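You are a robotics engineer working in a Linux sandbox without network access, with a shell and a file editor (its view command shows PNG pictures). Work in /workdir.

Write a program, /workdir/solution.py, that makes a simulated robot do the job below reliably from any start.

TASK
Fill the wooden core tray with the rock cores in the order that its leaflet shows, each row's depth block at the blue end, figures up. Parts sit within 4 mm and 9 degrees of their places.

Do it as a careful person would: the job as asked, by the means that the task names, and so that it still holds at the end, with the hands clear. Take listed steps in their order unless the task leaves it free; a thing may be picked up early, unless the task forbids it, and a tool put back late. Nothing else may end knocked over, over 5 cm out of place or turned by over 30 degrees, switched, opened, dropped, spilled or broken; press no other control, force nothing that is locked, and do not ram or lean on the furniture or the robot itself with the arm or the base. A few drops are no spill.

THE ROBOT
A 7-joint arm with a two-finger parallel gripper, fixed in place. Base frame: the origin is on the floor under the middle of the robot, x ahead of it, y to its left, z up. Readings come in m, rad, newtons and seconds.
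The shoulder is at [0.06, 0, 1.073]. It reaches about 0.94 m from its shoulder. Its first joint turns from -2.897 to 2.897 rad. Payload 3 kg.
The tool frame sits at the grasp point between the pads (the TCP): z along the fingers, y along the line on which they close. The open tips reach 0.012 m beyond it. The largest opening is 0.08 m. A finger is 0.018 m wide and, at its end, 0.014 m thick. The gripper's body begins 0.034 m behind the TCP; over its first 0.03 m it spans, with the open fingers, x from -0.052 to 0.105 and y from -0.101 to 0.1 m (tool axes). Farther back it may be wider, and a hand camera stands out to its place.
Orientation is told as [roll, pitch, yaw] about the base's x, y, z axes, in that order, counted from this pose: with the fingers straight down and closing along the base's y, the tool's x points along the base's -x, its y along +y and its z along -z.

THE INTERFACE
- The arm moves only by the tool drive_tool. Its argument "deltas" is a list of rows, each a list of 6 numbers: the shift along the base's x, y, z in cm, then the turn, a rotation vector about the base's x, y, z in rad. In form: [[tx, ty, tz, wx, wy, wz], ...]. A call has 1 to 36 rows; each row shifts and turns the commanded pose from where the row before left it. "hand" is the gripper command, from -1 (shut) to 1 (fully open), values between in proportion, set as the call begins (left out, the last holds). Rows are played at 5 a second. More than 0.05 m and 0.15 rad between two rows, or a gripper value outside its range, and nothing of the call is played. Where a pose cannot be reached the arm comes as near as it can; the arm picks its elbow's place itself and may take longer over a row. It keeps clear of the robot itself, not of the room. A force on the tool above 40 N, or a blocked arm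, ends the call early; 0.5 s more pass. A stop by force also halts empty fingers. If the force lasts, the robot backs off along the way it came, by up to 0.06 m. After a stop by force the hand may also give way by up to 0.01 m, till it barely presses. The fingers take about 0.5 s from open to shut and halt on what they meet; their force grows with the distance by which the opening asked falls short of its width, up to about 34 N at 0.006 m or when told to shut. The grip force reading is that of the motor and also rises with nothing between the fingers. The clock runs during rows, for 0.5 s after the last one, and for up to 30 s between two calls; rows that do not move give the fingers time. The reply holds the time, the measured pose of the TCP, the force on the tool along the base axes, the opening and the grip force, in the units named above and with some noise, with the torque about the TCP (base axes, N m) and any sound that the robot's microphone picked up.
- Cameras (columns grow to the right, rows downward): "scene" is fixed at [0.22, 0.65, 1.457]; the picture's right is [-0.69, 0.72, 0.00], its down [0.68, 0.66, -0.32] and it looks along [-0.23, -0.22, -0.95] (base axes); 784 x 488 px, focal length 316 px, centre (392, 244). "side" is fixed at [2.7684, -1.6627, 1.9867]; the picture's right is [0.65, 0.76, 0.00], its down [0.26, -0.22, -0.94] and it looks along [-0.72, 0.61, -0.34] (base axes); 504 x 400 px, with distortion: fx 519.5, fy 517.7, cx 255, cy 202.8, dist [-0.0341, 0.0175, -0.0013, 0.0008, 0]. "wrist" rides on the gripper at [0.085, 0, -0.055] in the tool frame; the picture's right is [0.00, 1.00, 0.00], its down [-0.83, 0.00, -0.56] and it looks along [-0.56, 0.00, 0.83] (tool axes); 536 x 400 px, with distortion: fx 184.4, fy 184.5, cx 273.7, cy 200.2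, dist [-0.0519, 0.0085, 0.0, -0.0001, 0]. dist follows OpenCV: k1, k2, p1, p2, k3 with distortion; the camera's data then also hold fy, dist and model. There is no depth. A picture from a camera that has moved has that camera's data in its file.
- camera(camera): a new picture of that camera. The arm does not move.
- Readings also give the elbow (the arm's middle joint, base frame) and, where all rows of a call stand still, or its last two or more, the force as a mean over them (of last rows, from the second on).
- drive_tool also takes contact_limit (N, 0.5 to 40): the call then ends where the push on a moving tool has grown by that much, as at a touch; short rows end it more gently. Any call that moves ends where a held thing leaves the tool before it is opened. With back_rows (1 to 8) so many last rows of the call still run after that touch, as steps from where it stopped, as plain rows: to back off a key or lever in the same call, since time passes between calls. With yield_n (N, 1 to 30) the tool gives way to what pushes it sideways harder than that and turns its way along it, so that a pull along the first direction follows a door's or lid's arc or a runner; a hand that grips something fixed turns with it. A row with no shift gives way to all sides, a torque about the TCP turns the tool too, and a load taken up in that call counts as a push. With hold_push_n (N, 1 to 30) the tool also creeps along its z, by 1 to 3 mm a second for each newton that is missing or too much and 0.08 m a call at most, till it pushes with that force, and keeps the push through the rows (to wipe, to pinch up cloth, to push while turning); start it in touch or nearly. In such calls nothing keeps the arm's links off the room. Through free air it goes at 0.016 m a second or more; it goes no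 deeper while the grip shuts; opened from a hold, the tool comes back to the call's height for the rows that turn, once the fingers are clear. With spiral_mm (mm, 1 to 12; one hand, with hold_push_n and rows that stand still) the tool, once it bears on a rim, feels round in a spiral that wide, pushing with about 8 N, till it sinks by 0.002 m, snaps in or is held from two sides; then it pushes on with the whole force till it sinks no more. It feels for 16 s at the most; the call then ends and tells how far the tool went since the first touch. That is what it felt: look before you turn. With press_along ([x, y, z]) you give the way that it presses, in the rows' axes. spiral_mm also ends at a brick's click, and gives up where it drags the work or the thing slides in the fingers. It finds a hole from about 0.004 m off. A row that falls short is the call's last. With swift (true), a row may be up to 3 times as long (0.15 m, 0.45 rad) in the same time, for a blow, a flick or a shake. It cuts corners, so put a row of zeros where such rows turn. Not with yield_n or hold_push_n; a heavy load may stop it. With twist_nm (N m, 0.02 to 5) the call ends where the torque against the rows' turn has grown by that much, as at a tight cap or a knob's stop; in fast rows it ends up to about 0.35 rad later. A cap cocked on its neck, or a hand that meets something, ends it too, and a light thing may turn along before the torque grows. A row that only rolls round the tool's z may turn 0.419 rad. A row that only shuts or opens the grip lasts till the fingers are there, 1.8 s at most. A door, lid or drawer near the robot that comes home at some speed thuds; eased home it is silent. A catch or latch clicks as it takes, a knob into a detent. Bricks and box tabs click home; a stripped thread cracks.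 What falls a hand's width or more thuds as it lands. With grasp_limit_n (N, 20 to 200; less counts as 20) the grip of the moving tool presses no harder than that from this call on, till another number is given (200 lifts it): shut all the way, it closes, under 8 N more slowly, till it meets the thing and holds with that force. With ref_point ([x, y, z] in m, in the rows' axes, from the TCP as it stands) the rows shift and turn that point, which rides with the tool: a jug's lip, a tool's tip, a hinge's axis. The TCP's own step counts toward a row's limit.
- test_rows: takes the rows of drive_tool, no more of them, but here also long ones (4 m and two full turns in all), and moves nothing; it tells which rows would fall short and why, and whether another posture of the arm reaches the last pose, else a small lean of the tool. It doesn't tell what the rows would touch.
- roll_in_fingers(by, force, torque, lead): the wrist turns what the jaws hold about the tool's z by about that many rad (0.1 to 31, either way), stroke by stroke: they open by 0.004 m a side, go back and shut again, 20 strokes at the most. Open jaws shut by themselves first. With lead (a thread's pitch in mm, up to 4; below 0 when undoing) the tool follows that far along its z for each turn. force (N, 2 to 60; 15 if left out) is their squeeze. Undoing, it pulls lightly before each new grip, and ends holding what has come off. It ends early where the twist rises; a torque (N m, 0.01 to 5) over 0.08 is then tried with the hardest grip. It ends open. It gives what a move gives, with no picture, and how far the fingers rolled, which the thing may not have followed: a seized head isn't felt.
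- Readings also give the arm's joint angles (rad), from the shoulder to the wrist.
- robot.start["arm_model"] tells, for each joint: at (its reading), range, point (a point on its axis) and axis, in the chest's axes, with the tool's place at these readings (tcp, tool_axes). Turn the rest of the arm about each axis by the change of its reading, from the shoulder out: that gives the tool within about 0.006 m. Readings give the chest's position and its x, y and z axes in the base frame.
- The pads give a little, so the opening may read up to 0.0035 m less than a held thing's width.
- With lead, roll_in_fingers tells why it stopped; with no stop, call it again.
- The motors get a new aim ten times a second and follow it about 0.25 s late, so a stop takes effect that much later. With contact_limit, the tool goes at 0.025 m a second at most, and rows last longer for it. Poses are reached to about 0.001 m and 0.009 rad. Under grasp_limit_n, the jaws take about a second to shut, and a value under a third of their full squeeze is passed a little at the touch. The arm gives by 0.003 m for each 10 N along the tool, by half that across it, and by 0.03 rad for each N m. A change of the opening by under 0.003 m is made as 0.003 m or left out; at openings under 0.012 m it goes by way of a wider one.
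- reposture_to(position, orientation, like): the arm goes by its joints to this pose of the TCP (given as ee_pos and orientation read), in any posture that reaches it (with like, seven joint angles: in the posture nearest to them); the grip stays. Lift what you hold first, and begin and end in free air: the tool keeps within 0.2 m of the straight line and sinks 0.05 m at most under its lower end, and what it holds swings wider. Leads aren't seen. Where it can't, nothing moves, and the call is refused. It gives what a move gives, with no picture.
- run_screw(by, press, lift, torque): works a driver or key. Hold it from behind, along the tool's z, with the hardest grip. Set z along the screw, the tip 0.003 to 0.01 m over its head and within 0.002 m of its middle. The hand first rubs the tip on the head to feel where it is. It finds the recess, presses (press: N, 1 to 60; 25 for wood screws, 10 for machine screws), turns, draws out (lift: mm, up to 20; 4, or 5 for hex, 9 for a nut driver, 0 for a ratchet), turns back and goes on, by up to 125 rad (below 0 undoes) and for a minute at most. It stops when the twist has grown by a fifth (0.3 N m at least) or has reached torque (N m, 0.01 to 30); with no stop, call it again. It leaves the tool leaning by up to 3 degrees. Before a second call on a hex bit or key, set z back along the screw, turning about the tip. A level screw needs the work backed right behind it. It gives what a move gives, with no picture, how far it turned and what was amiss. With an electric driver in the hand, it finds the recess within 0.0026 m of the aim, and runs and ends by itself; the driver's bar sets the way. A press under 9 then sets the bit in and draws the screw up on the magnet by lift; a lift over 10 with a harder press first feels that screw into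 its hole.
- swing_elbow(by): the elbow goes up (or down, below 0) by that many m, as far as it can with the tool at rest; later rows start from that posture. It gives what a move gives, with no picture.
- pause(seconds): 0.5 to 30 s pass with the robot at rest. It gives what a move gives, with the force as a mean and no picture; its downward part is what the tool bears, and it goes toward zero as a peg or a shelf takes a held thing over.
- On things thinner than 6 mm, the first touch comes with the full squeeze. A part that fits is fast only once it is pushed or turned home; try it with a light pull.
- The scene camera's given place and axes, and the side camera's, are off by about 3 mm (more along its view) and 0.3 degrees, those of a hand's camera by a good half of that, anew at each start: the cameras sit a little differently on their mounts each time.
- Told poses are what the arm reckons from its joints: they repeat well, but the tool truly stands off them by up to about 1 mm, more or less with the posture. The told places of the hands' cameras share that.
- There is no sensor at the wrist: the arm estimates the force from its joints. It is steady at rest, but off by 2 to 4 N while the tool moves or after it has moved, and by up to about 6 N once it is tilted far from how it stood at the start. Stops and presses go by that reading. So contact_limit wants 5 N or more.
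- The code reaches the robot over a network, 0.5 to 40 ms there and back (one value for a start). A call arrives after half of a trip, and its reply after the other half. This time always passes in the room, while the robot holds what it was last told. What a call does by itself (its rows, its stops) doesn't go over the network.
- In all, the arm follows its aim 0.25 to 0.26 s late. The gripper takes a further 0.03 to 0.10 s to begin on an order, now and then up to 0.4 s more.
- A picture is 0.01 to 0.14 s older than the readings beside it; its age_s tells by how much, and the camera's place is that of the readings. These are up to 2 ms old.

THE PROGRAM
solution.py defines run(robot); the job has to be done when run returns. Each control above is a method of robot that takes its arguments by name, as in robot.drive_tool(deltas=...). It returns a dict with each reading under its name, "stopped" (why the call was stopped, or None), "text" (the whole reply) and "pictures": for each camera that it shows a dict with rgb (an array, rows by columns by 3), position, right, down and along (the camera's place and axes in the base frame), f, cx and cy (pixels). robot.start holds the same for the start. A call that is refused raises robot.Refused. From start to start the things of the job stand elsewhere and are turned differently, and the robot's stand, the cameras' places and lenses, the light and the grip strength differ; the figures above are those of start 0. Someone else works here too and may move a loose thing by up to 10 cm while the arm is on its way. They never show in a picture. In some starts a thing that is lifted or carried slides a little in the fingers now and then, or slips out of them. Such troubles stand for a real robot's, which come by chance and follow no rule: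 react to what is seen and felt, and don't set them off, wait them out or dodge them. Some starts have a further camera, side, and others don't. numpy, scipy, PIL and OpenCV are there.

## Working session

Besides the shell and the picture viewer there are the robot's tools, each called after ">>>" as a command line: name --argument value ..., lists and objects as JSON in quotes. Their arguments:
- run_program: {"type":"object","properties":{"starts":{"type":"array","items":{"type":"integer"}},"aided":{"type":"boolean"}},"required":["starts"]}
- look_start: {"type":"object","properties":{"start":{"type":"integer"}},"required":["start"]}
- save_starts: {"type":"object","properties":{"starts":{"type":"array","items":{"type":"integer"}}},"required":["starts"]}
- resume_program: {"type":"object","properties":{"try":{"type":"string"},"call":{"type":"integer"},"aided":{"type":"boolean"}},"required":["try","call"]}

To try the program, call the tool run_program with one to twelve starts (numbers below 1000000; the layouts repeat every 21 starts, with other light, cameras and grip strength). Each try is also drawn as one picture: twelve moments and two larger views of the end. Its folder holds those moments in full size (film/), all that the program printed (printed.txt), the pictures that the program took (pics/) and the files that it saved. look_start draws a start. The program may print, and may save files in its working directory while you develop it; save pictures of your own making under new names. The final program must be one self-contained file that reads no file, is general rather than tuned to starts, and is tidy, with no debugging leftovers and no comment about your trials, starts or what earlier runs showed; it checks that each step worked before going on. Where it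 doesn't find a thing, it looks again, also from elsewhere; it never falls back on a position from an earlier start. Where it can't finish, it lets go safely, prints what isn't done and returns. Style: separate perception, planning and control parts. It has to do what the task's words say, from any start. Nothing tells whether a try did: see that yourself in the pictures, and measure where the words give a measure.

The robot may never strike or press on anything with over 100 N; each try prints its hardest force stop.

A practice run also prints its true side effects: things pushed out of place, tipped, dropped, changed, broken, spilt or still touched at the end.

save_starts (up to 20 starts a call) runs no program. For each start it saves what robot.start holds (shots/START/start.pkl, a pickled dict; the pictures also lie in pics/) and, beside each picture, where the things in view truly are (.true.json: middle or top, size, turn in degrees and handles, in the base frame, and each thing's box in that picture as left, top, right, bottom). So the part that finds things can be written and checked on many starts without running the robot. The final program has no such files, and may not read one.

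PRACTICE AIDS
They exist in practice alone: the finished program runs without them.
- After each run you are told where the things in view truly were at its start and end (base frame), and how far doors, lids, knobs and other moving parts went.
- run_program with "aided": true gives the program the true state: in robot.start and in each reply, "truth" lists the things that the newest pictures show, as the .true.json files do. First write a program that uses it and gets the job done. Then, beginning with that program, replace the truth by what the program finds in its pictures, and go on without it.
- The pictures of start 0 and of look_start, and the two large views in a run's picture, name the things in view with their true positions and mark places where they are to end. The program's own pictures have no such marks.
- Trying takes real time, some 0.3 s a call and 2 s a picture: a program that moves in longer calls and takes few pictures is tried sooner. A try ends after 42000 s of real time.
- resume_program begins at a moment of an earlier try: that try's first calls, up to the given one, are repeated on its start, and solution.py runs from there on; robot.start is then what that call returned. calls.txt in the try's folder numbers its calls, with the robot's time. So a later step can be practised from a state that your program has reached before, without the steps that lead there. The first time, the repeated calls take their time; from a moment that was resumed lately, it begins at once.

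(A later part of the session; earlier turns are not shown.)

```bash
cd /workdir/dev/src; cat i_planner.py k_control.py
```

```text
# ======================================================================================
# Planning: views, grasps and routes
# ======================================================================================

FULL_GAP = 0.08
TOOL_DOWN = np.diag([-1.0, 1.0, -1.0])
CARRY_Z = TABLE_Z + 0.064  # whatever travels stays above this
STEEPEST = np.radians(50)  # the hand leans no farther
WORK_AREA = np.array([(-0.56, -0.23), (0.62, 0.42)])  # of the table, in the tray's frame at the start
HAND_BODY = np.vstack([
    Box((0.023, 0.102, 0.013), (0, 0, -0.047)).surface(0.018),
    Box((0.033, 0.102, 0.025), (0, 0, -0.085)).surface(0.03),
    Box((0.039, 0.024, 0.031), (0.064, 0, -0.079)).surface(0.02),  # camera
    Box((0.016, 0.036, 0.033), (-0.037, 0, -0.077)).surface(0.018),
    Box((0.060, 0.060, 0.080), (0, 0, -0.190)).surface(0.05),  # wrist
])
HAND_CORNERS = HAND_BODY[ConvexHull(HAND_BODY).vertices]
LEAFLET_STAND = Box(LEAFLET_HALF + (0.004, 0.004, 0.08), -0.078 * Z)

# Camera places for measuring the tray: x, y, z in its frame, the hand's turn and its lean.
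TRAY_VIEWS = ((0, -0.03, 0.28, 1.57, -0.3), (0, -0.05, 0.22, 1.57, 0.4), (-0.14, 0, 0.2, 0.25, 0),
              (0, 0.06, 0.22, 4.41, -0.3), (0.14, 0, 0.2, 3.14, 0))


def finger_points(gap):
    levels = np.array([0.0122, 0.006, 0, -0.006, -0.013, -0.021, -0.033])
    thickness = np.interp(-levels, *np.transpose(FINGER_PROFILE) * [[-1], [1]])
    return np.array([(x * FINGER_HALF_WIDTH, side * (gap / 2 + share * thick), z)
                     for z, thick in zip(levels, thickness)
                     for x, side, share in itertools.product((-1, 0, 1), (-1, 1), (0, 0.5, 1))])


def placed(points, p, R):
    """The points of a frame, for each of its poses p, R."""
    return p[:, None] + points @ R.transpose(0, 2, 1)


def cheapest(costs, surcharge, chunk=60):
    """Index of the least cost plus surcharge, which is worked out only where it may matter."""
    best, least = None, np.inf
    order = np.argsort(costs)
    for start in range(0, len(order), chunk):
        indices = order[start:start + chunk]
        if costs[indices[0]] >= least:
            break
        totals = costs[indices] + surcharge(indices)
        if totals.min() < least:
            best, least = indices[totals.argmin()], totals.min()
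    return best


class Grasp:
    """A way to take a part: the tool's pose and opening, and how the part then sits in the tool."""

    def __init__(self, part, tool, width, opening):
        self.part, self.tool, self.width, self.opening = part, tool, width, opening
        grip = tool.inverse() @ part.pose
        if part.is_core and abs(grip.R[1, 0]) > 0.7:
            grip.R = frame(X, -Z)
        elif part.is_core:
            top = unit(np.cross(grip.R[:, 0], Y))
            grip.R = frame(Y, -top * np.sign(top[2] + 1e-9))
        if grip.R[0, 0] < 0:
            grip.R = grip.R * (-1, -1, 1)
        self.grip = grip

    def load(self):
        return self.grip.outer(self.part.shape.surface())

    def upper_side(self):
        """The side of the part, in the tool's axes, that is to be up when it is set down."""
        sides = np.vstack([self.grip.R.T, -self.grip.R.T])
        return sides[2] if sides[2, 2] < -0.55 else sides[sides[:, 2].argmin()]

    def sequel(self):
        """In the tool's frame, the next grasp once the part is set down, and the angle by which it leans."""
        up, (axis, _, top) = self.upper_side(), self.grip.R.T
        aside, lean = axis if abs(up @ top) > 0.5 else top, STEEPEST * (up @ top < 0.5)
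        back = np.cos(lean) * up + np.sin(lean) * aside
        height = self.part.shape.extent(up @ self.grip.R) - 0.01 * (not lean)
        return Pose(self.grip.p + up * height, frame(np.cross(up, aside), -back)), lean

    def suits_tray(self):
        """Whether the part, so held, can be let go just above the tray's floor."""
        tips = self.grip.inner(finger_points(self.width))
        drop = DIVIDER_TOP - self.part.place[2] - tips[:, 2].min()
        beside_wall = tips[tips[:, 2] + self.part.place[2] + max(drop, 0) < END_TOP, 0] + self.part.place[0]
        return (abs(self.grip.R[1, 1]) > 0.9 and self.grip.R[2, 2] < -0.94 and drop < 0.007
                and np.all(np.abs(beside_wall) < ROW_LENGTH / 2))


class Planner:
    """Chooses tool poses that the arm can reach and that keep the hand off the things of the scene."""

    def __init__(self, scene, reach, camera):
        self.scene, self.reach, self.camera = scene, reach, camera
        self.failures = []  # tool poses at which something went wrong

    def _handicap(self, p, R):
        """The cost of poses p, R that are out of reach, nearly so, or like ones that have failed."""
        costs = 60 * np.maximum(self.reach.span(p, R) - 0.705, 0)
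        costs += 5 * np.maximum(np.abs(self.reach.twist(p, R) - np.mean(TWIST_RANGE)) - 2.65, 0)
        for pose in self.failures:
            costs += 1.5 * (np.einsum("nij,ij->n", R, pose.R) > 2.9) * (norm(p - pose.p) < 0.04)
        over_table = p[:, 2] + (R[:, 2] @ HAND_CORNERS.T).min(1) > TABLE_Z
        return np.where(self.reach.allows(p, R) & over_table, costs, np.inf)

    def _distance(self, points, without, within=0.04):
        """For each row of points, how far they stay from the bodies and from the walls round the table."""
        scene = self.scene
        flat = scene.table.inner(points)[..., :2]
        low, high = np.minimum(WORK_AREA[0], scene.span[0] - 0.11), np.maximum(WORK_AREA[1], scene.span[1] + 0.11)
        least = np.minimum(flat[..., 0] - low[0], (high - flat).min(-1)).min(1) + 0.015
        rows = np.broadcast_to(np.arange(len(points))[:, None], points.shape[:2])
        least = np.minimum(least, Body(LEAFLET_STAND, scene.leaflet.pose).distance(points).min(1))
        bodies = scene.bodies(scene.leaflet, *without)
        low = points[..., 2] < max(body.pose.p[2] for body in bodies) + 0.05 + within
        points, rows = points[low], rows[low]
        for body in bodies:
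            near = dot(points - body.pose.p, points - body.pose.p) < (norm(body.shape.half) + within) ** 2
            np.minimum.at(least, rows[near], body.distance(points[near]))
        return least

    def clearance(self, p, R, fingers, without=(), floor=np.inf):
        """The hand's clearance at poses p, R. Under the fingers, the ground is no higher than `floor`."""
        body, fingers = placed(HAND_BODY, p, R), placed(fingers, p, R)
        ground = self.scene.ground.height
        return np.min([self._distance(body, without) - 0.002,
                       self._distance(fingers, without),
                       (body[..., 2] - ground(body)).min(1),
                       4 * (fingers[..., 2] - np.minimum(ground(fingers), floor)).min(1),
                       norm((body - self.reach.shoulder)[..., :2]).min(1) - 0.14], 0)

    # ---- views ----

    def tray_view(self, x, y, z, yaw, lean):
        R = self.scene.tray.pose.R @ turn(Z * yaw) @ turn(-Y * lean) @ TOOL_DOWN
        p = self.scene.tray.pose.outer(np.array([x, y, z])) - R @ self.camera.p
        while self.reach.span(p, R) > 0.68:
            p = p - 0.01 * self.reach.outward(p)
        return self.reach.pose(p, R[:, 2], np.clip(self.reach.twist(p, R), *TWIST_RANGE))

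    def vantage(self, target, way, distance, like):
        """A pose, turned much as `like`, whose camera sees the target from about `way` and `distance`."""
        yaw, lean, down, aside, farther = lattice(np.arange(24) * np.pi / 12, (-0.6, -0.3, 0, 0.3, 0.6),
                                                  (0.1, 0.3, 0.5), (-0.35, 0, 0.35), (1, 1.3, 1.7)).T
        R = turn((yaw + bearing(like.R[:, 1]))[:, None] * Z) @ turn(lean[:, None] * Y) @ TOOL_DOWN
        sights = np.einsum("nij,nj->ni", R, unit(np.column_stack([-np.sin(down), aside, np.cos(down)])))
        p = target - sights * distance * farther[:, None] - R @ self.camera.p
        costs = (norm(sights + way) + 0.3 * np.abs(lean) + 0.3 * np.abs(aside) + farther
                 + 0.15 * np.abs(self.reach.twist(p, R) - self.reach.twist(like.p, like.R)) + self._handicap(p, R))
        costs[(self.reach.span(p, R) > 0.69) | (p[:, 2] < CARRY_Z + 0.035)] = np.inf
        fingers = finger_points(FULL_GAP)
        best = cheapest(costs, lambda k: np.where(self.clearance(p[k], R[k], fingers) > 0.018, 0, np.inf))
        return None if best is None else Pose(p[best], R[best])

    # ---- grasps ----

    @staticmethod
    def _closings(part):
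        """Lines along which the fingers may close on the part, with its width there and a cost."""
        axis = part.pose.R[:, 0]
        if not part.is_core:
            return [(part.pose.R[:, k], 2 * BLOCK_HALF[k], float(k != 1))
                    for k in range(3) if abs(part.pose.R[2, k]) < 0.72]
        if abs(axis[2]) > 0.9:
            return [(unit(np.cross(heading(a), axis)), 2 * CORE_RADIUS, 0) for a in np.arange(8) * np.pi / 8]
        side = unit(np.cross(Z, axis))
        closings = [(turn(axis * roll) @ side, 2 * CORE_RADIUS, 1.5 * abs(roll) + 6 * roll ** 2)
                    for roll in np.linspace(-0.4, 0.4, 9)]
        if part.length < FULL_GAP - 0.006:
            closings += [(turn(Z * yaw) @ axis, part.length, 1.3 + 8 * abs(yaw)) for yaw in (0, -0.13, 0.13)]
        return closings

    def _grasp_options(self, part):
        """Arrays of tool places, tool axes, widths, openings and costs."""
        options = []
        top = part.pose.R[:, 2]
        toppled = abs(part.pose.R[2, 0]) > 0.9 if part.is_core else top[2] < 0.7
        for (line, width, cost), sign in itertools.product(self._closings(part), (-1, 1)):
            y = sign * line
            up = unit((Z if toppled or abs(top @ y) > 0.7 else top) @ (np.eye(3) - np.outer(y, y)))
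            ahead = np.cross(up, y)
            high, long = part.shape.extent(up @ part.pose.R), part.shape.extent(ahead @ part.pose.R)
            if part.is_core and not toppled:
                rises, shift = np.array([0.006, 0.0075, 0.009]), 0
            else:
                rises, shift = high - np.array([0.007, 0.012, 0.004, 0.001]), 0.003
            shifts = [shift] + [s for s in (0, -0.007, 0.007, -0.014, 0.014, -0.022, 0.022) if abs(s) < long - 0.008]
            pitch, along, rise, margin = lattice(
                np.linspace(-STEEPEST, STEEPEST, 21), np.unique(shifts), rises, (0.007, 0.004, 0.002)).T
            back = np.outer(np.cos(pitch), up) + np.outer(np.sin(pitch), ahead)
            p = part.pose.p + np.outer(along, ahead) + np.outer(rise, up)
            opening = np.minimum(width + 2 * margin, FULL_GAP)
            costs = cost + 30 * np.abs(along - shift) + 150 * np.abs(rise - rises[0]) + 0.0012 / margin
            if not toppled:
                costs += 1.5 * np.abs(pitch) + (np.abs(pitch) > 0.2) + 0.2 * (np.abs(pitch) > 0.01)
            else:
                rights = np.abs(np.sin(pitch)) if part.is_core or top[2] < -0.7 else back @ top
                costs += np.where(rights > 0.7, 4 * (1 - rights), 4 + 1.5 * np.abs(pitch))
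            options.append((p, frame(y, -back), np.full(len(p), width), opening, costs))
        return [np.concatenate(column) for column in zip(*options)]

    def grasp(self, part, without=()):
        """The best grasp of the part; None if there is none."""
        p, R, widths, openings, costs = self._grasp_options(part)
        costs += self._handicap(p, R) + 0.03 * np.abs(self.reach.twist(p, R) - 1.2)
        costs[~self.reach.allows(p + 0.06 * Z, R)] = np.inf
        fingers = {opening: finger_points(opening) for opening in np.unique(openings)}

        def surcharge(k):
            points = np.array([fingers[opening] for opening in openings[k]])
            room = np.min([self.clearance(p[k] + lift * Z, R[k], points, (part, *without), part.bottom() + 0.005)
                           for lift in (0, 0.012, 0.06)], 0)
            room = np.minimum(room, part.distance(placed(HAND_BODY, p[k], R[k])).min(1) + 0.002)
            return np.where(room > -0.0005, 300 * np.maximum(0.004 - room, 0), np.inf)

        best = cheapest(costs, surcharge)
        return None if best is None else Grasp(part, Pose(p[best], R[best]), widths[best], openings[best])

    def hindrance(self, part):
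        """A neighbour that is best taken away so that the part can be grasped; None if dragging is better."""
        movable = [other for other in self.scene.neighbours(part, 0.035) if self.grasp(other)]
        movable.sort(key=lambda other: (self.scene.is_seated(other), self.grasp(part, [other]) is None))
        if movable and not (self.scene.is_seated(movable[0]) and self.drag(part)):
            return movable[0]
        return None

    def _free_spots(self, part, near, wanted):
        """Bare spots of the table, and a cost for how far each is from `near` and from having the room wanted."""
        scene = self.scene
        spots = scene.ground.grid[::3, ::3].reshape(-1, 3)
        flat, radius = scene.table.inner(spots)[:, :2], norm((spots - self.reach.shoulder)[:, :2])
        inside = np.minimum(flat - WORK_AREA[0], WORK_AREA[1] - flat).min(1) - 0.02 * (1 + part.is_core)
        usable = (inside > 0) & (radius > 0.3) & (radius < 0.74) & scene.ground.is_bare(spots)
        spots = spots[usable]
        room = self._distance(spots[:, None] + 0.02 * Z, [part], wanted)
        costs = (2.5 * norm(spots - near) + norm(spots - scene.tray.pose.p) + 2.5 * np.maximum(1 - room / wanted, 0)
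                 + 15 * np.maximum(0.07 - inside[usable], 0) + 4 * np.maximum(0.42 - radius[usable], 0))
        return spots[room > 0.025], costs[room > 0.025]

    def set_down(self, grasp, tool):
        """A tool pose that stands the held part on a free spot, right way up or ready to be righted."""
        scene, part, grip = self.scene, grasp.part, grasp.grip
        up, (sequel, next_lean) = grasp.upper_side(), grasp.sequel()
        pitch = np.arctan2(up[0], -up[2])
        spots, spot_costs = self._free_spots(part, tool.p, 0.12 if max(next_lean, abs(pitch)) > 0.5 else 0.06)
        tipping = np.arctan2(*part.shape.extent(np.array([np.cross(Y, up), up]) @ grip.R))
        leans = np.unique(np.minimum(np.linspace(0, 0.62 * tipping, 4), abs(pitch)))  # from which it drops level
        spot, yaw, lean = lattice(np.arange(len(spots)), np.arange(16) * np.pi / 8, leans).T
        spot, upright = spot.astype(int), scene.table.R @ turn(yaw[:, None] * Z) @ TOOL_DOWN

        def standing(R):
            return spots[spot] + part.shape.extent((R @ grip.R)[:, 2])[:, None] * Z - R @ grip.p, R

        p, R = standing(upright @ turn((pitch - np.sign(pitch) * lean)[:, None] * Y))
        level_p, level_R = standing(upright @ turn(pitch * Y))
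        tools = [(p, R), (level_p + level_R @ sequel.p, level_R @ sequel.R)]
        costs = spot_costs[spot] + 5 * lean + 0.1 * np.abs(self.reach.twist(p, R) - self.reach.twist(tool.p, tool.R))
        costs += sum(self._handicap(at + lift * Z, axes) for at, axes in tools for lift in (0, 0.07))
        fingers = finger_points(np.clip(grasp.width + 0.014, 0.05, FULL_GAP))

        def surcharge(k):
            load = placed(grasp.load(), p[k], R[k])
            around = load + 0.012 * unit(load - load.mean(1, keepdims=True))
            hand = np.array([self.clearance(at[k] + 0.002 * Z, axes[k], fingers, [part]) for at, axes in tools])
            return (np.where(hand > 0.003, 100 * np.maximum(0.008 - hand, 0), np.inf).sum(0)
                    + 150 * np.maximum(0.03 - self._distance(load, [part]), 0)
                    + 10 * np.mean(~scene.ground.is_bare(around), 1))

        best = cheapest(costs, surcharge)
        return None if best is None else Pose(p[best], R[best])

    def _drag_steps(self, part):
        """Steps that take a seated part to its place, or another towards where it can be grasped; best first."""
        tray, points = self.scene.tray.pose, part.bulk()
        if self.scene.is_seated(part):
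            along = self.scene.misfit(part)[0][0]
            return [-along * tray.R[:, 0]] if abs(along) > 0.002 else []
        ways = np.array([tray.R @ heading(angle) for angle in np.arange(16) * np.pi / 8])
        ends = at_height(part.pose.p, part.bottom() + 0.025) + 0.025 * ways
        ways = ways[np.argsort(0.1 * norm(ends - tray.p) - self._distance(ends[:, None], [part]).clip(0, 0.06))]
        touching = min(self._distance(points[None], [part])[0], 0) - 0.002
        steps = []
        for length in (0.012, *np.arange(0.025, 0.25, 0.025)):
            ways = ways[self._distance(points + length * ways[:, None], [part]) > touching]
            if length > 0.02:
                steps = steps or list(length * ways)
                good = [way for way in ways if self.grasp(part.at(part.pose.shifted(length * way)), [part])]
                if good:
                    return [min(length, 0.06) * way for way in good] + steps
        return steps

    def drag(self, part):
        """Tool poses between which the shut fingers drag the part by its top; None if they cannot."""
        yaw, lean = lattice(np.arange(16) * np.pi / 8, (0, 0.3, 0.6)).T
        R = self.scene.tray.pose.R @ turn(yaw[:, None] * Z) @ TOOL_DOWN @ turn(lean[:, None] * Y)
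        fingers = finger_points(0)
        p = at_height(part.pose.p, 2 * part.pose.p[2] - part.bottom()) - np.outer((R[:, 2] @ fingers.T).min(1), Z)
        for step in self._drag_steps(part):
            room = np.min([self.clearance(p + share * step, R, fingers, [part]) for share in (0, 0.5, 1)], 0)
            costs = self._handicap(p, R) + lean + np.where(room > 0, 100 * np.maximum(0.004 - room, 0), np.inf)
            if np.isfinite(costs.min()):
                start = Pose(p[costs.argmin()], R[costs.argmin()])
                return start, start.shifted(step)
        return None

    def seat(self, grasp, x, lift=0.0):
        """The tool pose that has the held part at x in its row, `lift` over its seat or as low as it goes."""
        part = grasp.part
        tips = grasp.grip.inner(finger_points(grasp.width))[:, 2].min()
        z = max(part.place[2] + lift, DIVIDER_TOP + 0.0019 - tips)
        return self.scene.tray.pose @ Pose((x, part.place[1], z)) @ grasp.grip.inverse()

    def lowering(self, grasp, nudge):
        """Tool poses that take the held part down into its row, `nudge` off where it would go.

        It goes down well clear of what is next to it and is then moved along the row, shoving on a
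        neighbour that is a little in its way. It ends a little towards the blue end, which leaves
        room for the row's last core."""
        part, clear = grasp.part, 0.004
        low, high = self.scene.room_for(part)
        wall = (ROW_LENGTH - part.length) / 2
        x = np.clip(low + 0.0005, part.place[0] - 0.0008, part.place[0])
        x = np.clip(x, -wall + 0.0015, wall - 0.0015) + nudge
        entry = np.clip(np.clip(x, -wall + clear, wall - clear), low + clear, high - clear)
        if high - low < 2 * clear:
            entry = (low + high) / 2 + nudge
        lift = END_TOP - FLOOR_TOP + 0.003 if abs(entry) > wall - clear + 0.001 else 0.017
        *way, seat = [self.seat(grasp, *station) for station in ((entry, 0.044), (entry, lift), (x, lift), (x, 0))]
        outward = 0 if part.is_core else 0.001 * np.sign(part.place[1])  # keeps the finger off the middle block
        return [*way, seat.shifted(outward * self.scene.tray.pose.R[:, 1])]

    # ---- routes ----

    def raised(self, tool, points):
        """The pose straight above, at which the hand and the given points of the tool are at carrying height."""
        return tool.shifted(Z * max(CARRY_Z - tool.outer(np.vstack([points, HAND_BODY]))[:, 2].min(), 0))

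    def route(self, start, goal, points):
        """Stations that lead to the goal, with a detour towards the robot or upward where needed.

        A hand that leans outward is set upright on the way, or the forearm might roll over."""
        routes, table = [], self.scene.table
        detours = ((0, 0), (0, 0.02), (0.05, 0), (0.1, 0), (0.05, 0.04), (0.16, 0.01), (0, 0.07),
                   (0.1, 0.07), (0.22, 0.03), (0.16, 0.12), (0.05, 0.25))
        leaning_out = max(self.reach.outward(end.p) @ end.R[:, 2] for end in (start, goal)) > 0.35
        winding = leaning_out and (norm(start.p - goal.p) > 0.1 or start.R[:, 2] @ goal.R[:, 2] < 0.95)
        for (back, up), upright in itertools.product(detours, (winding, not winding)):
            vias = [end.shifted(up * Z - np.clip(table.inner(end.p)[1] + 0.04, 0, back) * table.R[:, 1])
                    for end in (start, goal)]
            if upright:
                middle = self.reach.between(*vias, 0.5)
                vias.insert(1, self.reach.pose(middle.p, -Z, self.reach.twist(middle.p, middle.R)))
            stations = [via for via in vias if min(norm(via.p - start.p), norm(via.p - goal.p)) > 0] + [goal]
            poses = [start] + self.reach.path([start, *stations], 0.02)
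            p, R = np.array([pose.p for pose in poses]), np.array([pose.R for pose in poses])
            room = self.clearance(p, R, points)
            least = room.min() - 0.006 * (not self.reach.allows(p[2:-1], R[2:-1]).all())
            if least == room.min() >= min(0.009, room[0] - 0.001, room[-1] - 0.001):
                return stations
            routes.append((min(least, 0.006), stations))
        return max(routes, key=lambda route: route[0])[1]


# ======================================================================================
# Control
# ======================================================================================

TOUCH = 8.0  # N by which the force grows at a touch


class Setback(Exception):
    """A step did not go as planned; `lasting` if trying again at once is unlikely to help."""

    def __init__(self, reason, lasting=False):
        super().__init__(reason)
        self.lasting = lasting


class Arm:
    """Moves the tool, works the fingers and takes pictures."""

    def __init__(self, robot):
        self.robot = robot
        self._read(robot.start)
        chest = Pose(robot.start["chest position"], np.transpose(robot.start["chest axes"]))
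        self.reach = Reach(chest.outer(np.array(robot.start["arm_model"]["point"][1])))
        self.camera = self.tool.inverse() @ camera_pose(robot.start["pictures"]["wrist"])
        self.mount = Pose()
        self.home, self.home_joints = self.tool, self.joints

    def _read(self, reply):
        self.tool = Pose(reply["ee_pos"], Rotation.from_euler("xyz", reply["orientation"]).as_matrix() @ TOOL_DOWN)
        self.gap = reply["finger_gap"]
        self.joints = np.array(reply["joint angles"])
        self.stopped = reply["stopped"]

    def _command(self, control, **options):
        try:
            self._read(control(**options))
        except self.robot.Refused as refusal:
            raise Setback(f"a move was refused ({refusal})") from refusal

    def _drive(self, rows, gap=None, **options):
        if gap is not None:
            options["hand"] = 2 * min(gap / FULL_GAP, 1) - 1
        self._command(self.robot.drive_tool, deltas=rows.tolist(), **options)

    def _play(self, poses, **options):
        """Drives through the poses; False if the arm was stopped or fell short."""
        calls = int(np.ceil(len(poses) / 36))
        for indices in np.array_split(np.arange(len(poses)), calls):
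            leg = [self.tool] + [poses[i] for i in indices]
            rows = np.array([np.r_[100 * (b.p - a.p), turn_vector(b.R @ a.R.T)]
                             for a, b in itertools.pairwise(leg)])
            rows /= np.maximum(1, np.maximum(norm(rows[:, :3]) / 4.95, norm(rows[:, 3:]) / 0.149))[:, None]
            self._drive(rows, **options)
            miss = self.tool.step_to(leg[-1])
            if self.stopped or norm(miss[:3]) > 0.006 or norm(miss[3:]) > 0.05:
                return False
        return True

    def move(self, *stations, stride=0.045, **options):
        poses = self.reach.path([self.tool, *stations], stride)
        return self._play(poses + poses[-1:], **options)

    def feel_to(self, *stations):
        """Moves slowly and stops at a touch."""
        return self.move(*stations, stride=0.005, contact_limit=TOUCH)

    def wipe_to(self, pose):
        """Moves level while pressing down lightly."""
        level = Pose(at_height(pose.p, self.tool.p[2]), pose.R)
        self.move(level, stride=0.003, hold_push_n=TOUCH, press_along=[0, 0, -1])

    def is_wound_up(self):
        """Whether the upper arm or the forearm has rolled over, which brings joints near their ends."""
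        return abs(self.joints[2]) > 1.8 or (abs(self.joints[4]) > 2.3 and self.joints[5] < 0)

    def unwind(self):
        """Lifts the hand and takes up the posture of the start again, facing the way it does now."""
        outward = self.reach.outward(self.tool.p)
        self.move(self.tool.shifted(0.12 * Z - 0.2 * max(norm(self.tool.p[:2]) - 0.4, 0) * outward), stride=0.02)
        swing = turn_vector(turn_onto(self.reach.outward(self.home.p), outward))[2]
        goal = self.reach.swung(self.home, swing)
        self._command(self.robot.reposture_to, position=goal.p.tolist(),
                      orientation=Rotation.from_matrix(goal.R @ TOOL_DOWN).as_euler("xyz").tolist(),
                      like=(self.home_joints + swing * np.eye(7)[0]).tolist())

    def set_gap(self, gap):
        self._drive(np.zeros((3 if gap else 4, 6)), gap)

    def overview(self):
        return View(self.robot.camera(camera="scene")["pictures"]["scene"])

    def look(self):
        view = View(self.robot.camera(camera="wrist")["pictures"]["wrist"])
        view.pose = view.told @ self.mount
        view.cover_hand(self.tool, self.gap)
        return view
```

```bash
cd /workdir/dev/src; cat m_job.py; cat ../rec.py; cat ../rep.py
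```

```text
# ======================================================================================
# The job
# ======================================================================================

ROUNDS, TRIES = 4, 9  # rounds of filling and inspecting, and tries for each part in a round


class Job:
    """Brings the parts into the tray one by one and checks each step."""

    def __init__(self, robot):
        self.arm = Arm(robot)
        self.scene = Scene()
        self.planner = Planner(self.scene, self.arm.reach, self.arm.camera)
        self.held = None

    # ---- moving about ----

    def setback_at(self, pose, reason):
        self.planner.failures.append(pose)
        return Setback(reason)

    def tool_points(self):
        """Points of the fingers and of what they hold."""
        return np.vstack([finger_points(self.arm.gap), self.held.load() if self.held else finger_points(FULL_GAP)])

    def check_grip(self):
        if self.held and self.arm.gap < self.held.width - 0.008:
            part, self.held = self.held.part, None
            part.last_seen = at_height(self.arm.tool.p, TABLE_Z + CORE_RADIUS)
            raise Setback(f"the {part.name} left the fingers")

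    def rise(self):
        goal = self.planner.raised(self.arm.tool, self.tool_points())
        if goal.p[2] > self.arm.tool.p[2] + 0.002:
            self.arm.move(goal, stride=0.012)
        self.check_grip()

    def follow_route(self, goal):
        stations = self.planner.route(self.arm.tool, goal, self.tool_points())
        arrived = self.arm.move(*stations, stride=0.02) if self.held else self.arm.move(*stations, gap=FULL_GAP)
        self.check_grip()
        if self.arm.stopped:
            raise self.setback_at(goal, f"the arm was {self.arm.stopped}")
        return arrived

    def travel(self, goal):
        self.rise()
        if not self.follow_route(goal) or self.arm.is_wound_up():
            self.arm.unwind()
            self.check_grip()
            if not self.follow_route(goal):
                raise self.setback_at(goal, "the arm fell short")

    # ---- looking ----

    def look(self):
        view = self.scene.palette.label(self.arm.look())
        if self.held:
            view.cover(self.arm.tool.outer(self.held.load()))
        return view

    def look_at(self, target, way=Z, distance=0.16, like=None):
        """A list with a view of the target; empty if the camera cannot be brought there."""
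        pose = self.planner.vantage(target, unit(way), distance, like or self.arm.tool)
        if pose is None:
            return []
        self.travel(pose)
        return [self.look()]

    def look_round(self, target, distance=0.2):
        """Views of the target from three sides."""
        ways = [Z + 0.5 * self.scene.table.R @ heading(angle) for angle in (0.4, -1.57, 2.7)]
        return [view for way in ways for view in self.look_at(target, way, distance)]

    def spot_tray(self):
        """Finds the tray roughly, if need be with the arm swung aside."""
        arm = self.arm
        for swing in (0, 0.4, -0.4, 0.8, -0.8):
            if swing:
                arm.move(arm.reach.swung(arm.home.shifted(-0.08 * arm.reach.outward(arm.home.p)), swing), stride=0.02)
            for take in (arm.overview, arm.look):
                pose = find_tray(take())
                if pose is not None:
                    return pose
        raise Setback("the tray is nowhere to be seen")

    def measure_tray(self):
        """Measures the tray, the wrist camera's mount, the light and the leaflet."""
        scene = self.scene
        for _ in range(3):
            scene.tray.pose, self.arm.mount, views = self.spot_tray(), Pose(), []
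            for place in TRAY_VIEWS:
                self.arm.move(self.planner.tray_view(*place), gap=FULL_GAP)
                views.append(self.arm.look())
            scene.palette = Palette(scene.tray, views)
            views = [scene.palette.label(view) for view in views]
            for shift in (0.02, 0.01):
                scene.search_tray(views, shift)
                self.arm.mount, fit = calibrate_mount(scene.tray, views)
            if fit > 0.65:
                scene.table, scene.leaflet = scene.tray.pose, find_leaflet(scene.tray, views)
                return views
        raise Setback("the tray could not be measured")

    def remeasure_tray(self):
        scene = self.scene
        for shift in (0.02, 0.12, 0.12):
            views = self.look_round(scene.tray.pose.p, 0.25)
            scene.search_tray(views, shift)
            if scene.refit_tray(views) > 0.65:
                return views
        raise Setback("the tray could not be measured")

    def survey(self, views, offset=0.0):
        """Looks over the whole table."""
        scene = self.scene
        for x, y in ((0.27, -0.15), (0.47, -0.12), (0.42, 0.08), (0, -0.15),
                     (-0.25, -0.15), (-0.47, -0.12), (-0.45, 0.12), (-0.28, 0.1)):
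            target = scene.table.outer(np.array([x, y, 0.02]) * (1 + offset, 1 + 3 * offset, 1))
            views = views + self.look_at(target, Z + 2 * offset * scene.table.R[:, 0], 0.24)
        scene.leaflet = find_leaflet(scene.tray.at(scene.table), views, scene.leaflet)
        scene.review(views)

    def take_stock(self, part):
        """Looks at all that is round a part, and all over the table if the part is not there."""
        spot = part.last_seen if part.pose is None else part.pose.p
        if spot is not None:
            views = self.look_round(spot)
            if sum(map(self.scene.tray_has_moved, views)) > 1:
                views += self.remeasure_tray()
            self.scene.review(views)
        for offset in (0, 0.25):
            if part.pose is None:
                self.survey(self.remeasure_tray(), offset)
        if part.pose is None:
            raise Setback(f"the {part.name} is nowhere to be seen", lasting=True)

    def confirm(self, part, views):
        if not views or not self.scene.confirm(part, views):
            raise Setback(f"the {part.name} is not where it was")

    def examine(self, part, views):
        """Measures a part and its neighbours, and finds out on which face a block has its figures."""
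        scene = self.scene
        self.confirm(part, views)
        for face in [] if part.is_core else scene.orient_block(part, views):
            views = views + self.look_at(part.pose.p, face + 0.9 * Z)
            if not scene.orient_block(part, views):
                break
        for other in scene.neighbours(part, 0.045):
            good = [view for view in views if scene.shows(view, other)]
            if good:
                self.confirm(other, good)
        scene.ground.update(views[-1], scene.bodies())
        return views

    def check_seat(self, part):
        views = self.look_at(part.pose.p, distance=0.15)
        if views and self.scene.tray_has_moved(views[0]):
            self.remeasure_tray()
        self.examine(part, views)

    def inspect(self):
        """Measures the tray and all that is in it from close by."""
        scene = self.scene
        spots = ((-0.11, 0.03, 0.03), (-0.08, -0.03, 0.03), (0, 0, 0.03), (0.08, 0.03, 0.03), (0.08, -0.03, 0.03))
        views = [view for spot in spots for view in self.look_at(scene.tray.pose.outer(np.array(spot)))]
        scene.search_tray(views, 0.01)
        scene.refit_tray(views)
        scene.review(views)
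        for part in scene.in_tray():
            if not part.is_core:
                scene.orient_block(part, views)

    # ---- handling ----

    def approach(self, part):
        """Brings the hand over the part; gives the grasp that the last look bears out, if there is one."""
        planner = self.planner
        grasp = planner.grasp(part)
        views = self.examine(part, self.look_at(part.pose.p, like=grasp and grasp.tool))
        for count in range(3):
            grasp = planner.grasp(part)
            if grasp is None:
                break
            above = planner.raised(grasp.tool.shifted(0.03 * Z), finger_points(FULL_GAP))
            miss = self.arm.tool.step_to(above)
            if count and norm(miss[:3]) < 0.02 and norm(miss[3:]) < 0.3:
                break
            self.travel(above)
            if count < 2:
                views, before = views + [self.look()], part.pose.p
                if self.scene.shows(views[-1], part, steepness=0.3):
                    self.confirm(part, views[-1:])
                if norm(part.pose.p - before) > 0.008:
                    raise Setback(f"the {part.name} has moved")
                self.confirm(part, views)
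        return grasp

    def close_on(self, grasp):
        arm, part = self.arm, grasp.part
        above = self.planner.raised(grasp.tool.shifted(0.03 * Z), finger_points(FULL_GAP))
        arm.move(above, above, above, gap=grasp.opening)
        arm.feel_to(grasp.tool)
        if norm(arm.tool.p - grasp.tool.p) > 0.0035:
            raise self.setback_at(grasp.tool, f"the hand met something on its way to the {part.name}")
        arm.set_gap(0)
        if abs(arm.gap - grasp.width) > 0.0045:
            arm.set_gap(grasp.opening)
            raise self.setback_at(grasp.tool, f"the fingers did not close on the {part.name}")
        grasp.grip.p = arm.tool.inner(part.pose.p) * (1, 0, 1)
        self.held = grasp
        self.scene.lose(part)

    def let_go(self, spare):
        grasp, self.held = self.held, None
        grasp.part.pose = self.arm.tool @ grasp.grip
        for extra in (0, 0.003):
            if self.arm.gap < grasp.width + 0.002:
                self.arm.set_gap(grasp.width + spare + extra)
        self.rise()

    def put_aside(self):
        """Stands the held part on a free spot, to be taken anew."""
        arm, grasp = self.arm, self.held
        self.rise()
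        goal = self.planner.set_down(grasp, arm.tool) or grasp.tool
        self.travel(self.planner.raised(goal, self.tool_points()))
        lowest = arm.tool.outer(grasp.load())[:, 2].min()
        self.scene.refit_held(grasp, self.scene.palette.label(arm.look()), arm.tool)
        arm.feel_to(goal.shifted(Z * max(lowest - arm.tool.outer(grasp.load())[:, 2].min() - 0.001, 0)))
        self.check_grip()
        self.let_go(0.008)
        self.examine(grasp.part, self.look_round(grasp.part.pose.p, 0.17))

    def put_in(self):
        """Lowers the held part into its row; False if it has to be put aside instead."""
        scene, planner, arm, grasp = self.scene, self.planner, self.arm, self.held
        part, nudge = grasp.part, 0
        for count in range(3):
            self.travel(planner.seat(grasp, part.place[0], CARRY_Z - TABLE_Z - FLOOR_TOP))
            view = scene.palette.label(arm.look())
            if not scene.refit_held(grasp, view, arm.tool) or not grasp.suits_tray():
                return False
            view.cover(arm.tool.outer(grasp.load()))
            if count == 2 or scene.tray_has_moved(view):
                scene.recheck(self.remeasure_tray())
                self.travel(planner.seat(grasp, part.place[0], CARRY_Z - TABLE_Z - FLOOR_TOP))
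            top, *way, seat = planner.lowering(grasp, nudge)
            if arm.move(top, stride=0.01) and arm.feel_to(*way):
                arm.feel_to(seat)
            self.check_grip()
            short = arm.tool.p[2] - seat.p[2]
            if short < 0.006:
                self.let_go(0.004)
                part.pose = Pose(at_height(part.pose.p, scene.tray.pose.outer(part.place)[2]), scene.tray.pose.R)
                return True
            on_end_wall = abs(short - END_TOP + FLOOR_TOP) < 0.005
            nudge += -0.0012 * np.sign(part.place[0]) if on_end_wall else 0.0008
        return False

    def slide(self):
        """Slides the held part, which lies in its row, to its place."""
        x = self.scene.tray.pose.inner(self.arm.tool.outer(self.held.grip.p))[0]
        place = self.held.part.place[0]
        self.arm.feel_to(self.planner.seat(self.held, np.clip(x, place - 0.0006, place + 0.0006), 0.001))
        self.check_grip()
        self.let_go(0.004)

    def take_away(self, part):
        """Puts a part aside, or makes room for doing so."""
        grasp = self.approach(part)
        if grasp is None:
            return self.drag(part)
        self.close_on(grasp)
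        self.put_aside()

    def drag(self, part):
        stroke = self.planner.drag(part)
        if stroke is None:
            raise Setback(f"the {part.name} cannot be grasped", lasting=True)
        start, end = stroke
        self.travel(self.planner.raised(start, finger_points(FULL_GAP)))
        self.arm.set_gap(0)
        self.arm.feel_to(start.shifted(-0.002 * Z))
        if norm(self.arm.tool.p - start.p) > 0.005:
            raise self.setback_at(start, f"the hand met something on its way to the {part.name}")
        self.arm.wipe_to(end)
        part.pose = part.pose.shifted(0.7 * (end.p - start.p))
        self.take_stock(part)

    def bring(self, part):
        """One step that takes the part towards its place."""
        scene = self.scene
        if scene.strays(part):
            return self.take_away(scene.strays(part)[0])
        grasp = self.approach(part)
        if scene.is_placed(part):
            return
        seated = scene.is_seated(part)
        if seated and not (grasp and grasp.suits_tray()) and self.planner.drag(part):
            return self.drag(part)
        if grasp is None:
            other = self.planner.hindrance(part)
            return self.take_away(other) if other else self.drag(part)
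        self.close_on(grasp)
        if seated and grasp.suits_tray():
            self.slide()
        elif not (grasp.suits_tray() and self.put_in()):
            return self.put_aside()
        self.check_seat(part)

    # ---- the whole job ----

    def work_round(self):
        """Works on the first part that is not in its place, until none is left that is worth a try."""
        tries, upset = dict.fromkeys(self.scene.parts, 0), False
        while part := next((part for part in self.scene.undone() if tries[part] < TRIES), None):
            tries[part] += 1
            try:
                if self.held:
                    self.put_aside()
                if upset or part.pose is None:
                    self.take_stock(part)
                upset = False
                self.bring(part)
            except Setback as setback:
                print(f"Setback: {setback}.")
                upset = True
                tries[part] += TRIES // 2 * setback.lasting

    def fill(self):
        attempt(self.survey, self.measure_tray())
        for _ in range(ROUNDS):
            self.work_round()
            if attempt(self.inspect) and not self.scene.undone():
                break

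    def stand_clear(self):
        """Sets down what the hand may still hold, and lifts the hand off the table."""
        arm = self.arm
        if self.held:
            arm.feel_to(arm.tool.shifted(Z * (TABLE_Z - arm.tool.outer(self.held.load())[:, 2].min())))
            self.let_go(0.008)
        self.rise()
        arm.move(arm.tool.shifted(0.05 * Z), stride=0.02)


def attempt(step, *arguments):
    """Takes a step and tells whether it went through."""
    try:
        step(*arguments)
    except Setback as setback:
        print(f"Setback: {setback}.")
        return False
    return True


def run(robot):
    job = Job(robot)
    attempt(job.fill)
    attempt(job.stand_clear)
    undone = ", ".join(part.name for part in job.scene.undone())
    print(f"Not in place: {undone}." if undone else "All depth blocks and cores are in their places.")


# ---- development only: recording ----
import pickle as _pickle, traceback as _tb, time as _time
_run = run
class _Rec:
    def __init__(s, robot):
        s._r = robot; s.start = robot.start; s.Refused = robot.Refused; s.log = []; s._keep('start', {}, robot.start)
    def _keep(s, name, kw, r):
        d = dict(r); d['pictures'] = {c: {k: (cv2.imencode('.png', np.asarray(v))[1] if k == 'rgb' else v) for k, v in p.items()} for c, p in r.get('pictures', {}).items() if c != 'side'}
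        s.log.append((name, kw, d))
    def __getattr__(s, name):
        def call(**kw):
            if len(s.log) > 1100: raise RuntimeError('dev cap')
            r = getattr(s._r, name)(**kw); s._keep(name, kw, r); return r
        return call
_REC = None
_LINES = []
def _dbg(*a):
    _LINES.append('[%d] ' % (len(_REC.log) - 1) + ' '.join(str(np.round(x, 4).tolist()) if isinstance(x, (np.ndarray, float, np.floating)) else str(x) for x in a))
def run(robot):
    global _REC
    _REC = _Rec(robot); del _LINES[:]; t0 = _time.process_time()
    try:
        _run(_REC)
    finally:
        if _JOB and _JOB[-1].scene.tray.pose: _dbg('FINAL', ' '.join('%s %s' % (_short(p), p.pose and _mm(_JOB[-1].scene.misfit(p)[0])[:2].tolist()) for p in _JOB[-1].scene.parts)); _snap(None, _JOB[-1].arm)
        _dbg('cpu', _time.process_time() - t0)
        _pickle.dump(_REC.log, open('log.pkl', 'wb')); open('dbg.txt', 'w').write('\n'.join(_LINES) + '\n')

_TRUE = {}
def _tname(p):
    if not p.is_core: return p.name
    ls = sorted(c[1] for r in PLAN for c in r[1:] if c[0] == p.material)
    k = int(np.argmin(np.abs(np.array(ls) - p.length)))
    return {1: [''], 2: ['short ', 'long '], 3: ['short ', 'medium ', 'long ']}[len(ls)][k] + p.material + ' core'
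def _err(p, pose=None):
    pose = pose or p.pose
    if pose is None: return 'none'
    for n, kw, d in _REC.log[::-1][:6]:
        for t in d.get('truth', []):
            if t['name'] == _tname(p): return 'err %s' % np.round((pose.p - t['centre']) @ pose.R * 1000, 1).tolist()
    return ''
def _hook(owner, name, after):
    f = owner[name] if isinstance(owner, dict) else getattr(owner, name)
    def g(*a, **k):
        r = f(*a, **k)
        try: after(r, *a, **k)
        except Exception: _dbg(_tb.format_exc())
        return r
    if isinstance(owner, dict): owner[name] = g
    else: setattr(owner, name, g)
_EV = []
def _short(p): return p.material[:4] + ('%.0f' % (p.length * 1000) if p.is_core else '')
def _mm(v): return np.round(np.array(v) * 1000, 1)
_hook(globals(), 'evidence', lambda r, *a: _EV.append(round(float(r), 2)))
_hook(globals(), 'lettering', lambda r, b, f, *a: r is not None and _dbg('     lettering', np.round(b.pose.R @ f, 1), round(float(r), 3)))
_hook(globals(), 'calibrate_mount', lambda r, t, v: _dbg('calib', r[1], _mm(r[0].p), t.pose.p, np.degrees(bearing(t.pose.R[:, 0]))))
_hook(globals(), 'find_leaflet', lambda r, *a: _dbg('leaflet', r and r.pose.p))
def _conf(r, s, p, v):
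    _dbg('     confirm', _short(p), r, len(v), _EV[-2:], _err(p)); del _EV[:]
_hook(Scene, 'confirm', _conf)
_hook(Scene, 'review', lambda r, s, v: (_dbg('review', len(v), 'missing', [_short(p) for p in s.missing()]), _EV.clear()))
_hook(Scene, 'refit_tray', lambda r, s, v: _dbg('refit_tray', r, s.tray.pose.p, np.degrees(bearing(s.tray.pose.R[:, 0]))))
_hook(Scene, 'tray_has_moved', lambda r, s, *a: r and _dbg('TRAY MOVED'))
_rh = Scene.refit_held
def _refit(s, g, v, t):
    a = t @ g.grip; del _EV[:]; r = _rh(s, g, v, t); b = t @ g.grip
    _dbg('  held', r, _EV[-3:], _mm(a.step_to(b))[[0, 2, 4]], _err(g.part, b)); del _EV[:]; _note('held', part=_short(g.part), exp=(a.p, a.R), found=(b.p, b.R)); return r
Scene.refit_held = _refit
_hook(Arm, 'wipe_to', lambda r, a, p: _dbg('DRAGGED', _mm(a.tool.p - p.p)))
_hook(Job, 'close_on', lambda r, j, g: _dbg('PICKED', _short(g.part), 'tilt %.0f' % np.degrees(np.arccos(min(1, -g.tool.R[2, 2]))), 'w', _mm([g.width, g.opening, j.arm.gap]), 'grip', _mm(g.grip.p), 'twist %.1f' % j.arm.reach.twist(g.tool.p, g.tool.R), 'direct', g.suits_tray()))
_hook(Job, 'put_in', lambda r, j: r or _dbg('PUT_IN FAILED'))
_hook(Planner, 'set_down', lambda r, pl, g, t: _dbg('ASIDE', _short(g.part), r and pl.scene.table.inner(r.p)))
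_hook(Arm, 'unwind', lambda r, a: _dbg('UNWOUND', a.joints))
_hook(Job, 'slide', lambda r, j: _dbg('SLID'))
_hook(Job, 'check_seat', lambda r, j, p: _dbg('SEAT', _short(p), _mm(j.scene.misfit(p)[0]), '%.1f deg' % np.degrees(j.scene.misfit(p)[1])))
_hook(Setback, '__init__', lambda r, s, *a, **k: _dbg('SETBACK', *a))
_hook(Arm, '_play', lambda r, a, poses, **k: r or _dbg('  short', a.stopped, _mm(a.tool.p - poses[-1].p)))
_JOB = []
_hook(Job, '__init__', lambda r, j, *a: _JOB.append(j))
def _note(key, **k): _REC.log[-1][2].setdefault('notes', {})[key] = k
def _snap(r, arm):
    j = _JOB[-1]; f = lambda b: None if b is None or b.pose is None else (b.pose.p, b.pose.R)
    _note('state', mount=(arm.mount.p, arm.mount.R), tray=f(j.scene.tray), leaflet=f(j.scene.leaflet), parts=[f(p) for p in j.scene.parts], tint=j.scene.palette and j.scene.palette.tint)
_hook(Arm, 'look', _snap)
"""short report of runs: python rep.py 009 [-v]"""
import sys,glob,re,os
from replay import *
for d in sorted(glob.glob(f'/workdir/runs/{sys.argv[1]}*'),key=os.path.getmtime):
    run=d.split('/')[-1]
    if not os.path.exists(d+'/dbg.txt'): print(run,'no dbg'); continue
    T=open(d+'/dbg.txt').read().split('\n'); print('==',run,T[-2])
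    for l in T:
        if re.search(r'SETBACK|WOUND|FAILED|ASIDE|SLID|DRAGGED|MOVED|  short|Traceback|confirm \w+ False|held False|direct False|missing \[.+\]|leaflet None',l): print('  ',re.sub(r'stopped in row (\d+): (.{22}).* \[',r'row \1 \2 [',l)[:130])
    L=pickle.load(open(d+'/log.pkl','rb')); st=L[-1][2].get('notes',{}).get('state')
    if not st: continue
    tray=Pose(*st['tray']); P=planned_parts(); tr={}
    for n,kw,r in L: tr.update({t['name']:t for t in r.get('truth',[])})
    m=np.array([(tray.inner(x[0])-p.place)*1000 if x else [99]*3 for p,x in zip(P,st['parts'])])
    print('   seen x',' '.join('%.1f'%v for v in m[:,0]),'max xy %.1f'%norm(m[:,:2]).max())
    if tr:
        t=np.array([(tray.inner(np.array(tr[tname(p)]['centre']))-p.place)*1000 for p in P]); print('   true x',' '.join('%.1f'%v for v in t[:,0]),'max %.1f'%norm(t).max(),'maxy %.1f'%abs(t[:,1]).max())
```

```bash
cd /workdir/dev; python rep.py 016 | grep -E "==|seen x|true x"; python rep.py 015 | grep -E "==|seen x|true x"; cat ed.py; awk 'length>120 {print FILENAME": "FNR}' src/*.py
```

```text
== 016_start42 [324] cpu 69.5436
   seen x -1.9 -0.8 0.2 -0.3 -0.4 -0.1 -1.7 -0.4 -2.2 0.5 -1.1 0.4 0.2 0.2 -0.5 -0.1 max xy 2.4
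   true x -1.0 1.1 1.4 1.0 0.4 0.7 -1.6 0.4 -0.4 0.2 -0.4 0.8 1.2 0.8 -0.7 0.9 max 4.2 maxy 4.1
== 016_start39 [340] cpu 75.0591
   seen x -0.3 -0.5 -0.2 -1.2 -0.6 -0.5 -1.0 -1.1 -0.6 -0.4 -0.8 -0.3 -0.5 -0.7 -0.1 -1.0 max xy 2.1
   true x 0.3 0.4 0.5 -0.7 0.1 -0.1 -0.2 -1.3 0.0 0.3 -0.3 0.0 -0.4 0.2 -0.2 -0.7 max 2.3 maxy 2.3
== 016_start47 [357] cpu 76.7347
   seen x 1.5 -0.3 0.3 0.2 0.3 -0.4 0.2 0.9 0.1 -0.1 -1.4 0.9 0.5 -0.8 -0.4 -1.6 max xy 2.0
   true x 2.3 0.1 0.5 0.7 0.1 -0.3 1.6 0.9 0.0 -0.1 0.0 0.6 1.0 -0.8 -0.2 -0.7 max 2.7 maxy 2.6
== 016_start33 [480] cpu 105.6089
   seen x -1.5 0.3 -0.0 0.3 1.8 -0.1 -0.5 -0.2 -0.7 -0.6 -1.2 0.1 -0.1 0.0 0.1 -0.9 max xy 2.9
   true x -1.7 0.3 -0.5 0.1 1.0 -0.2 -0.4 -0.4 -1.0 -0.7 -1.4 -0.9 -0.3 -0.8 -0.2 -0.6 max 2.9 maxy 2.7
== 016_start48 [558] cpu 265.2487
   seen x -2.7 -0.6 0.8 -1.9 -0.6 -0.9 -0.7 -0.1 0.1 -1.4 0.6 0.9 0.3 0.7 0.4 -0.2 max xy 3.0
   true x -1.5 -0.7 0.1 -2.3 -0.0 -1.2 -0.6 -0.8 -0.2 -1.0 0.5 0.3 -0.7 -0.4 0.1 -0.4 max 2.7 maxy 2.7
== 016_start38 [737] cpu 4903.985
   seen x -3.3 -0.9 0.0 -0.6 0.2 -0.6 -1.5 0.4 -0.5 1.0 1.3 0.6 0.8 1.4 0.6 -0.1 max xy 3.5
   true x -1.8 -1.3 -0.5 -1.5 -1.2 -1.7 -1.7 -0.3 -1.1 0.3 1.1 -0.3 0.2 -0.2 -1.0 -0.8 max 2.5 maxy 2.2
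== 015_start41 [324] cpu 56.6908
   seen x -1.5 0.9 -0.8 0.8 1.0 -0.3 -0.8 0.1 0.4 -0.1 -0.6 0.5 0.0 -0.3 0.1 -0.7 max xy 2.3
   true x -1.6 1.4 -0.7 0.5 0.6 -0.5 -0.7 -0.2 -0.3 -0.4 -0.3 0.1 -0.9 -1.3 -0.0 -0.5 max 2.7 maxy 2.6
== 015_start30 [332] cpu 53.7585
   seen x 1.8 -0.5 0.2 -0.5 -0.5 -0.9 0.1 1.2 -0.6 -1.2 -0.9 -0.0 -0.1 -0.1 -0.6 -0.3 max xy 1.9
   true x 3.1 0.1 0.2 -0.0 -0.2 -0.4 1.5 1.4 0.7 -0.9 -0.6 -0.2 -0.6 -0.1 -0.5 0.1 max 3.2 maxy 0.9
== 015_start31 [334] cpu 59.0297
   seen x -0.1 -1.4 0.3 -1.3 -1.6 -0.3 -0.6 -0.0 -1.6 -0.4 -0.6 -0.8 0.1 -0.9 -0.8 -1.2 max xy 2.2
   true x 0.1 -1.2 0.6 -1.4 -1.5 -0.7 0.2 -0.6 -1.3 -0.9 -0.6 -0.8 0.7 -0.7 -0.1 -0.5 max 3.3 maxy 2.9
== 015_start28 [356] cpu 71.5257
   seen x 0.1 -0.1 0.8 -0.7 0.4 0.1 -1.6 -0.7 -0.5 -0.3 -1.2 0.2 -0.4 -0.7 -0.4 -1.4 max xy 2.0
   true x 0.5 0.5 0.6 -1.6 0.2 0.0 -1.1 -1.2 -0.9 -0.5 -0.2 0.2 -0.2 -0.7 -0.1 -0.5 max 3.0 maxy 2.9
== 015_start40 [892] cpu 314.9917
   seen x -0.0 -0.5 0.9 0.2 -0.8 -0.4 -2.2 0.1 -1.2 -0.7 -0.7 0.4 -0.4 -0.7 -0.3 -163.6 max xy 248.4
   true x -0.2 -0.1 0.9 0.8 -0.4 -0.6 -1.7 -0.8 -0.5 -1.2 0.2 -0.5 0.1 -0.3 0.2 -363.7 max 872.3 maxy 241.8
== 015_start36 [4914] cpu 853.5183
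   seen x 0.6 -93.5 373.3 0.4 -0.4 -0.8 -1.1 -0.0 -1.0 0.2 -1.3 -2.0 -0.6 294.2 -0.1 -0.9 max xy 373.3
   true x 0.6 -92.4 373.0 -16.8 -0.4 -0.8 -0.2 -0.8 -1.0 0.3 -1.0 -13.7 -0.5 293.9 -11.0 -0.9 max 373.2 maxy 190.4
def sub(f,a,b,n=1):
    import glob
    p=glob.glob(f'/workdir/dev/src/{f}*')[0] if len(f)==1 else '/workdir/dev/'+f; s=open(p).read()
    assert s.count(a)>=1,('missing',a)
    assert n==0 or s.count(a)==n,('count',s.count(a),a)
    open(p,'w').write(s.replace(a,b))
def cut(f,a,b,new):
    import glob
    p=glob.glob(f'/workdir/dev/src/{f}*')[0] if len(f)==1 else '/workdir/dev/'+f; s=open(p).read()
    i=s.index(a); j=s.index(b,i) if b else len(s)
    open(p,'w').write(s[:i]+new+s[j:])
src/f_parts.py: 65
```

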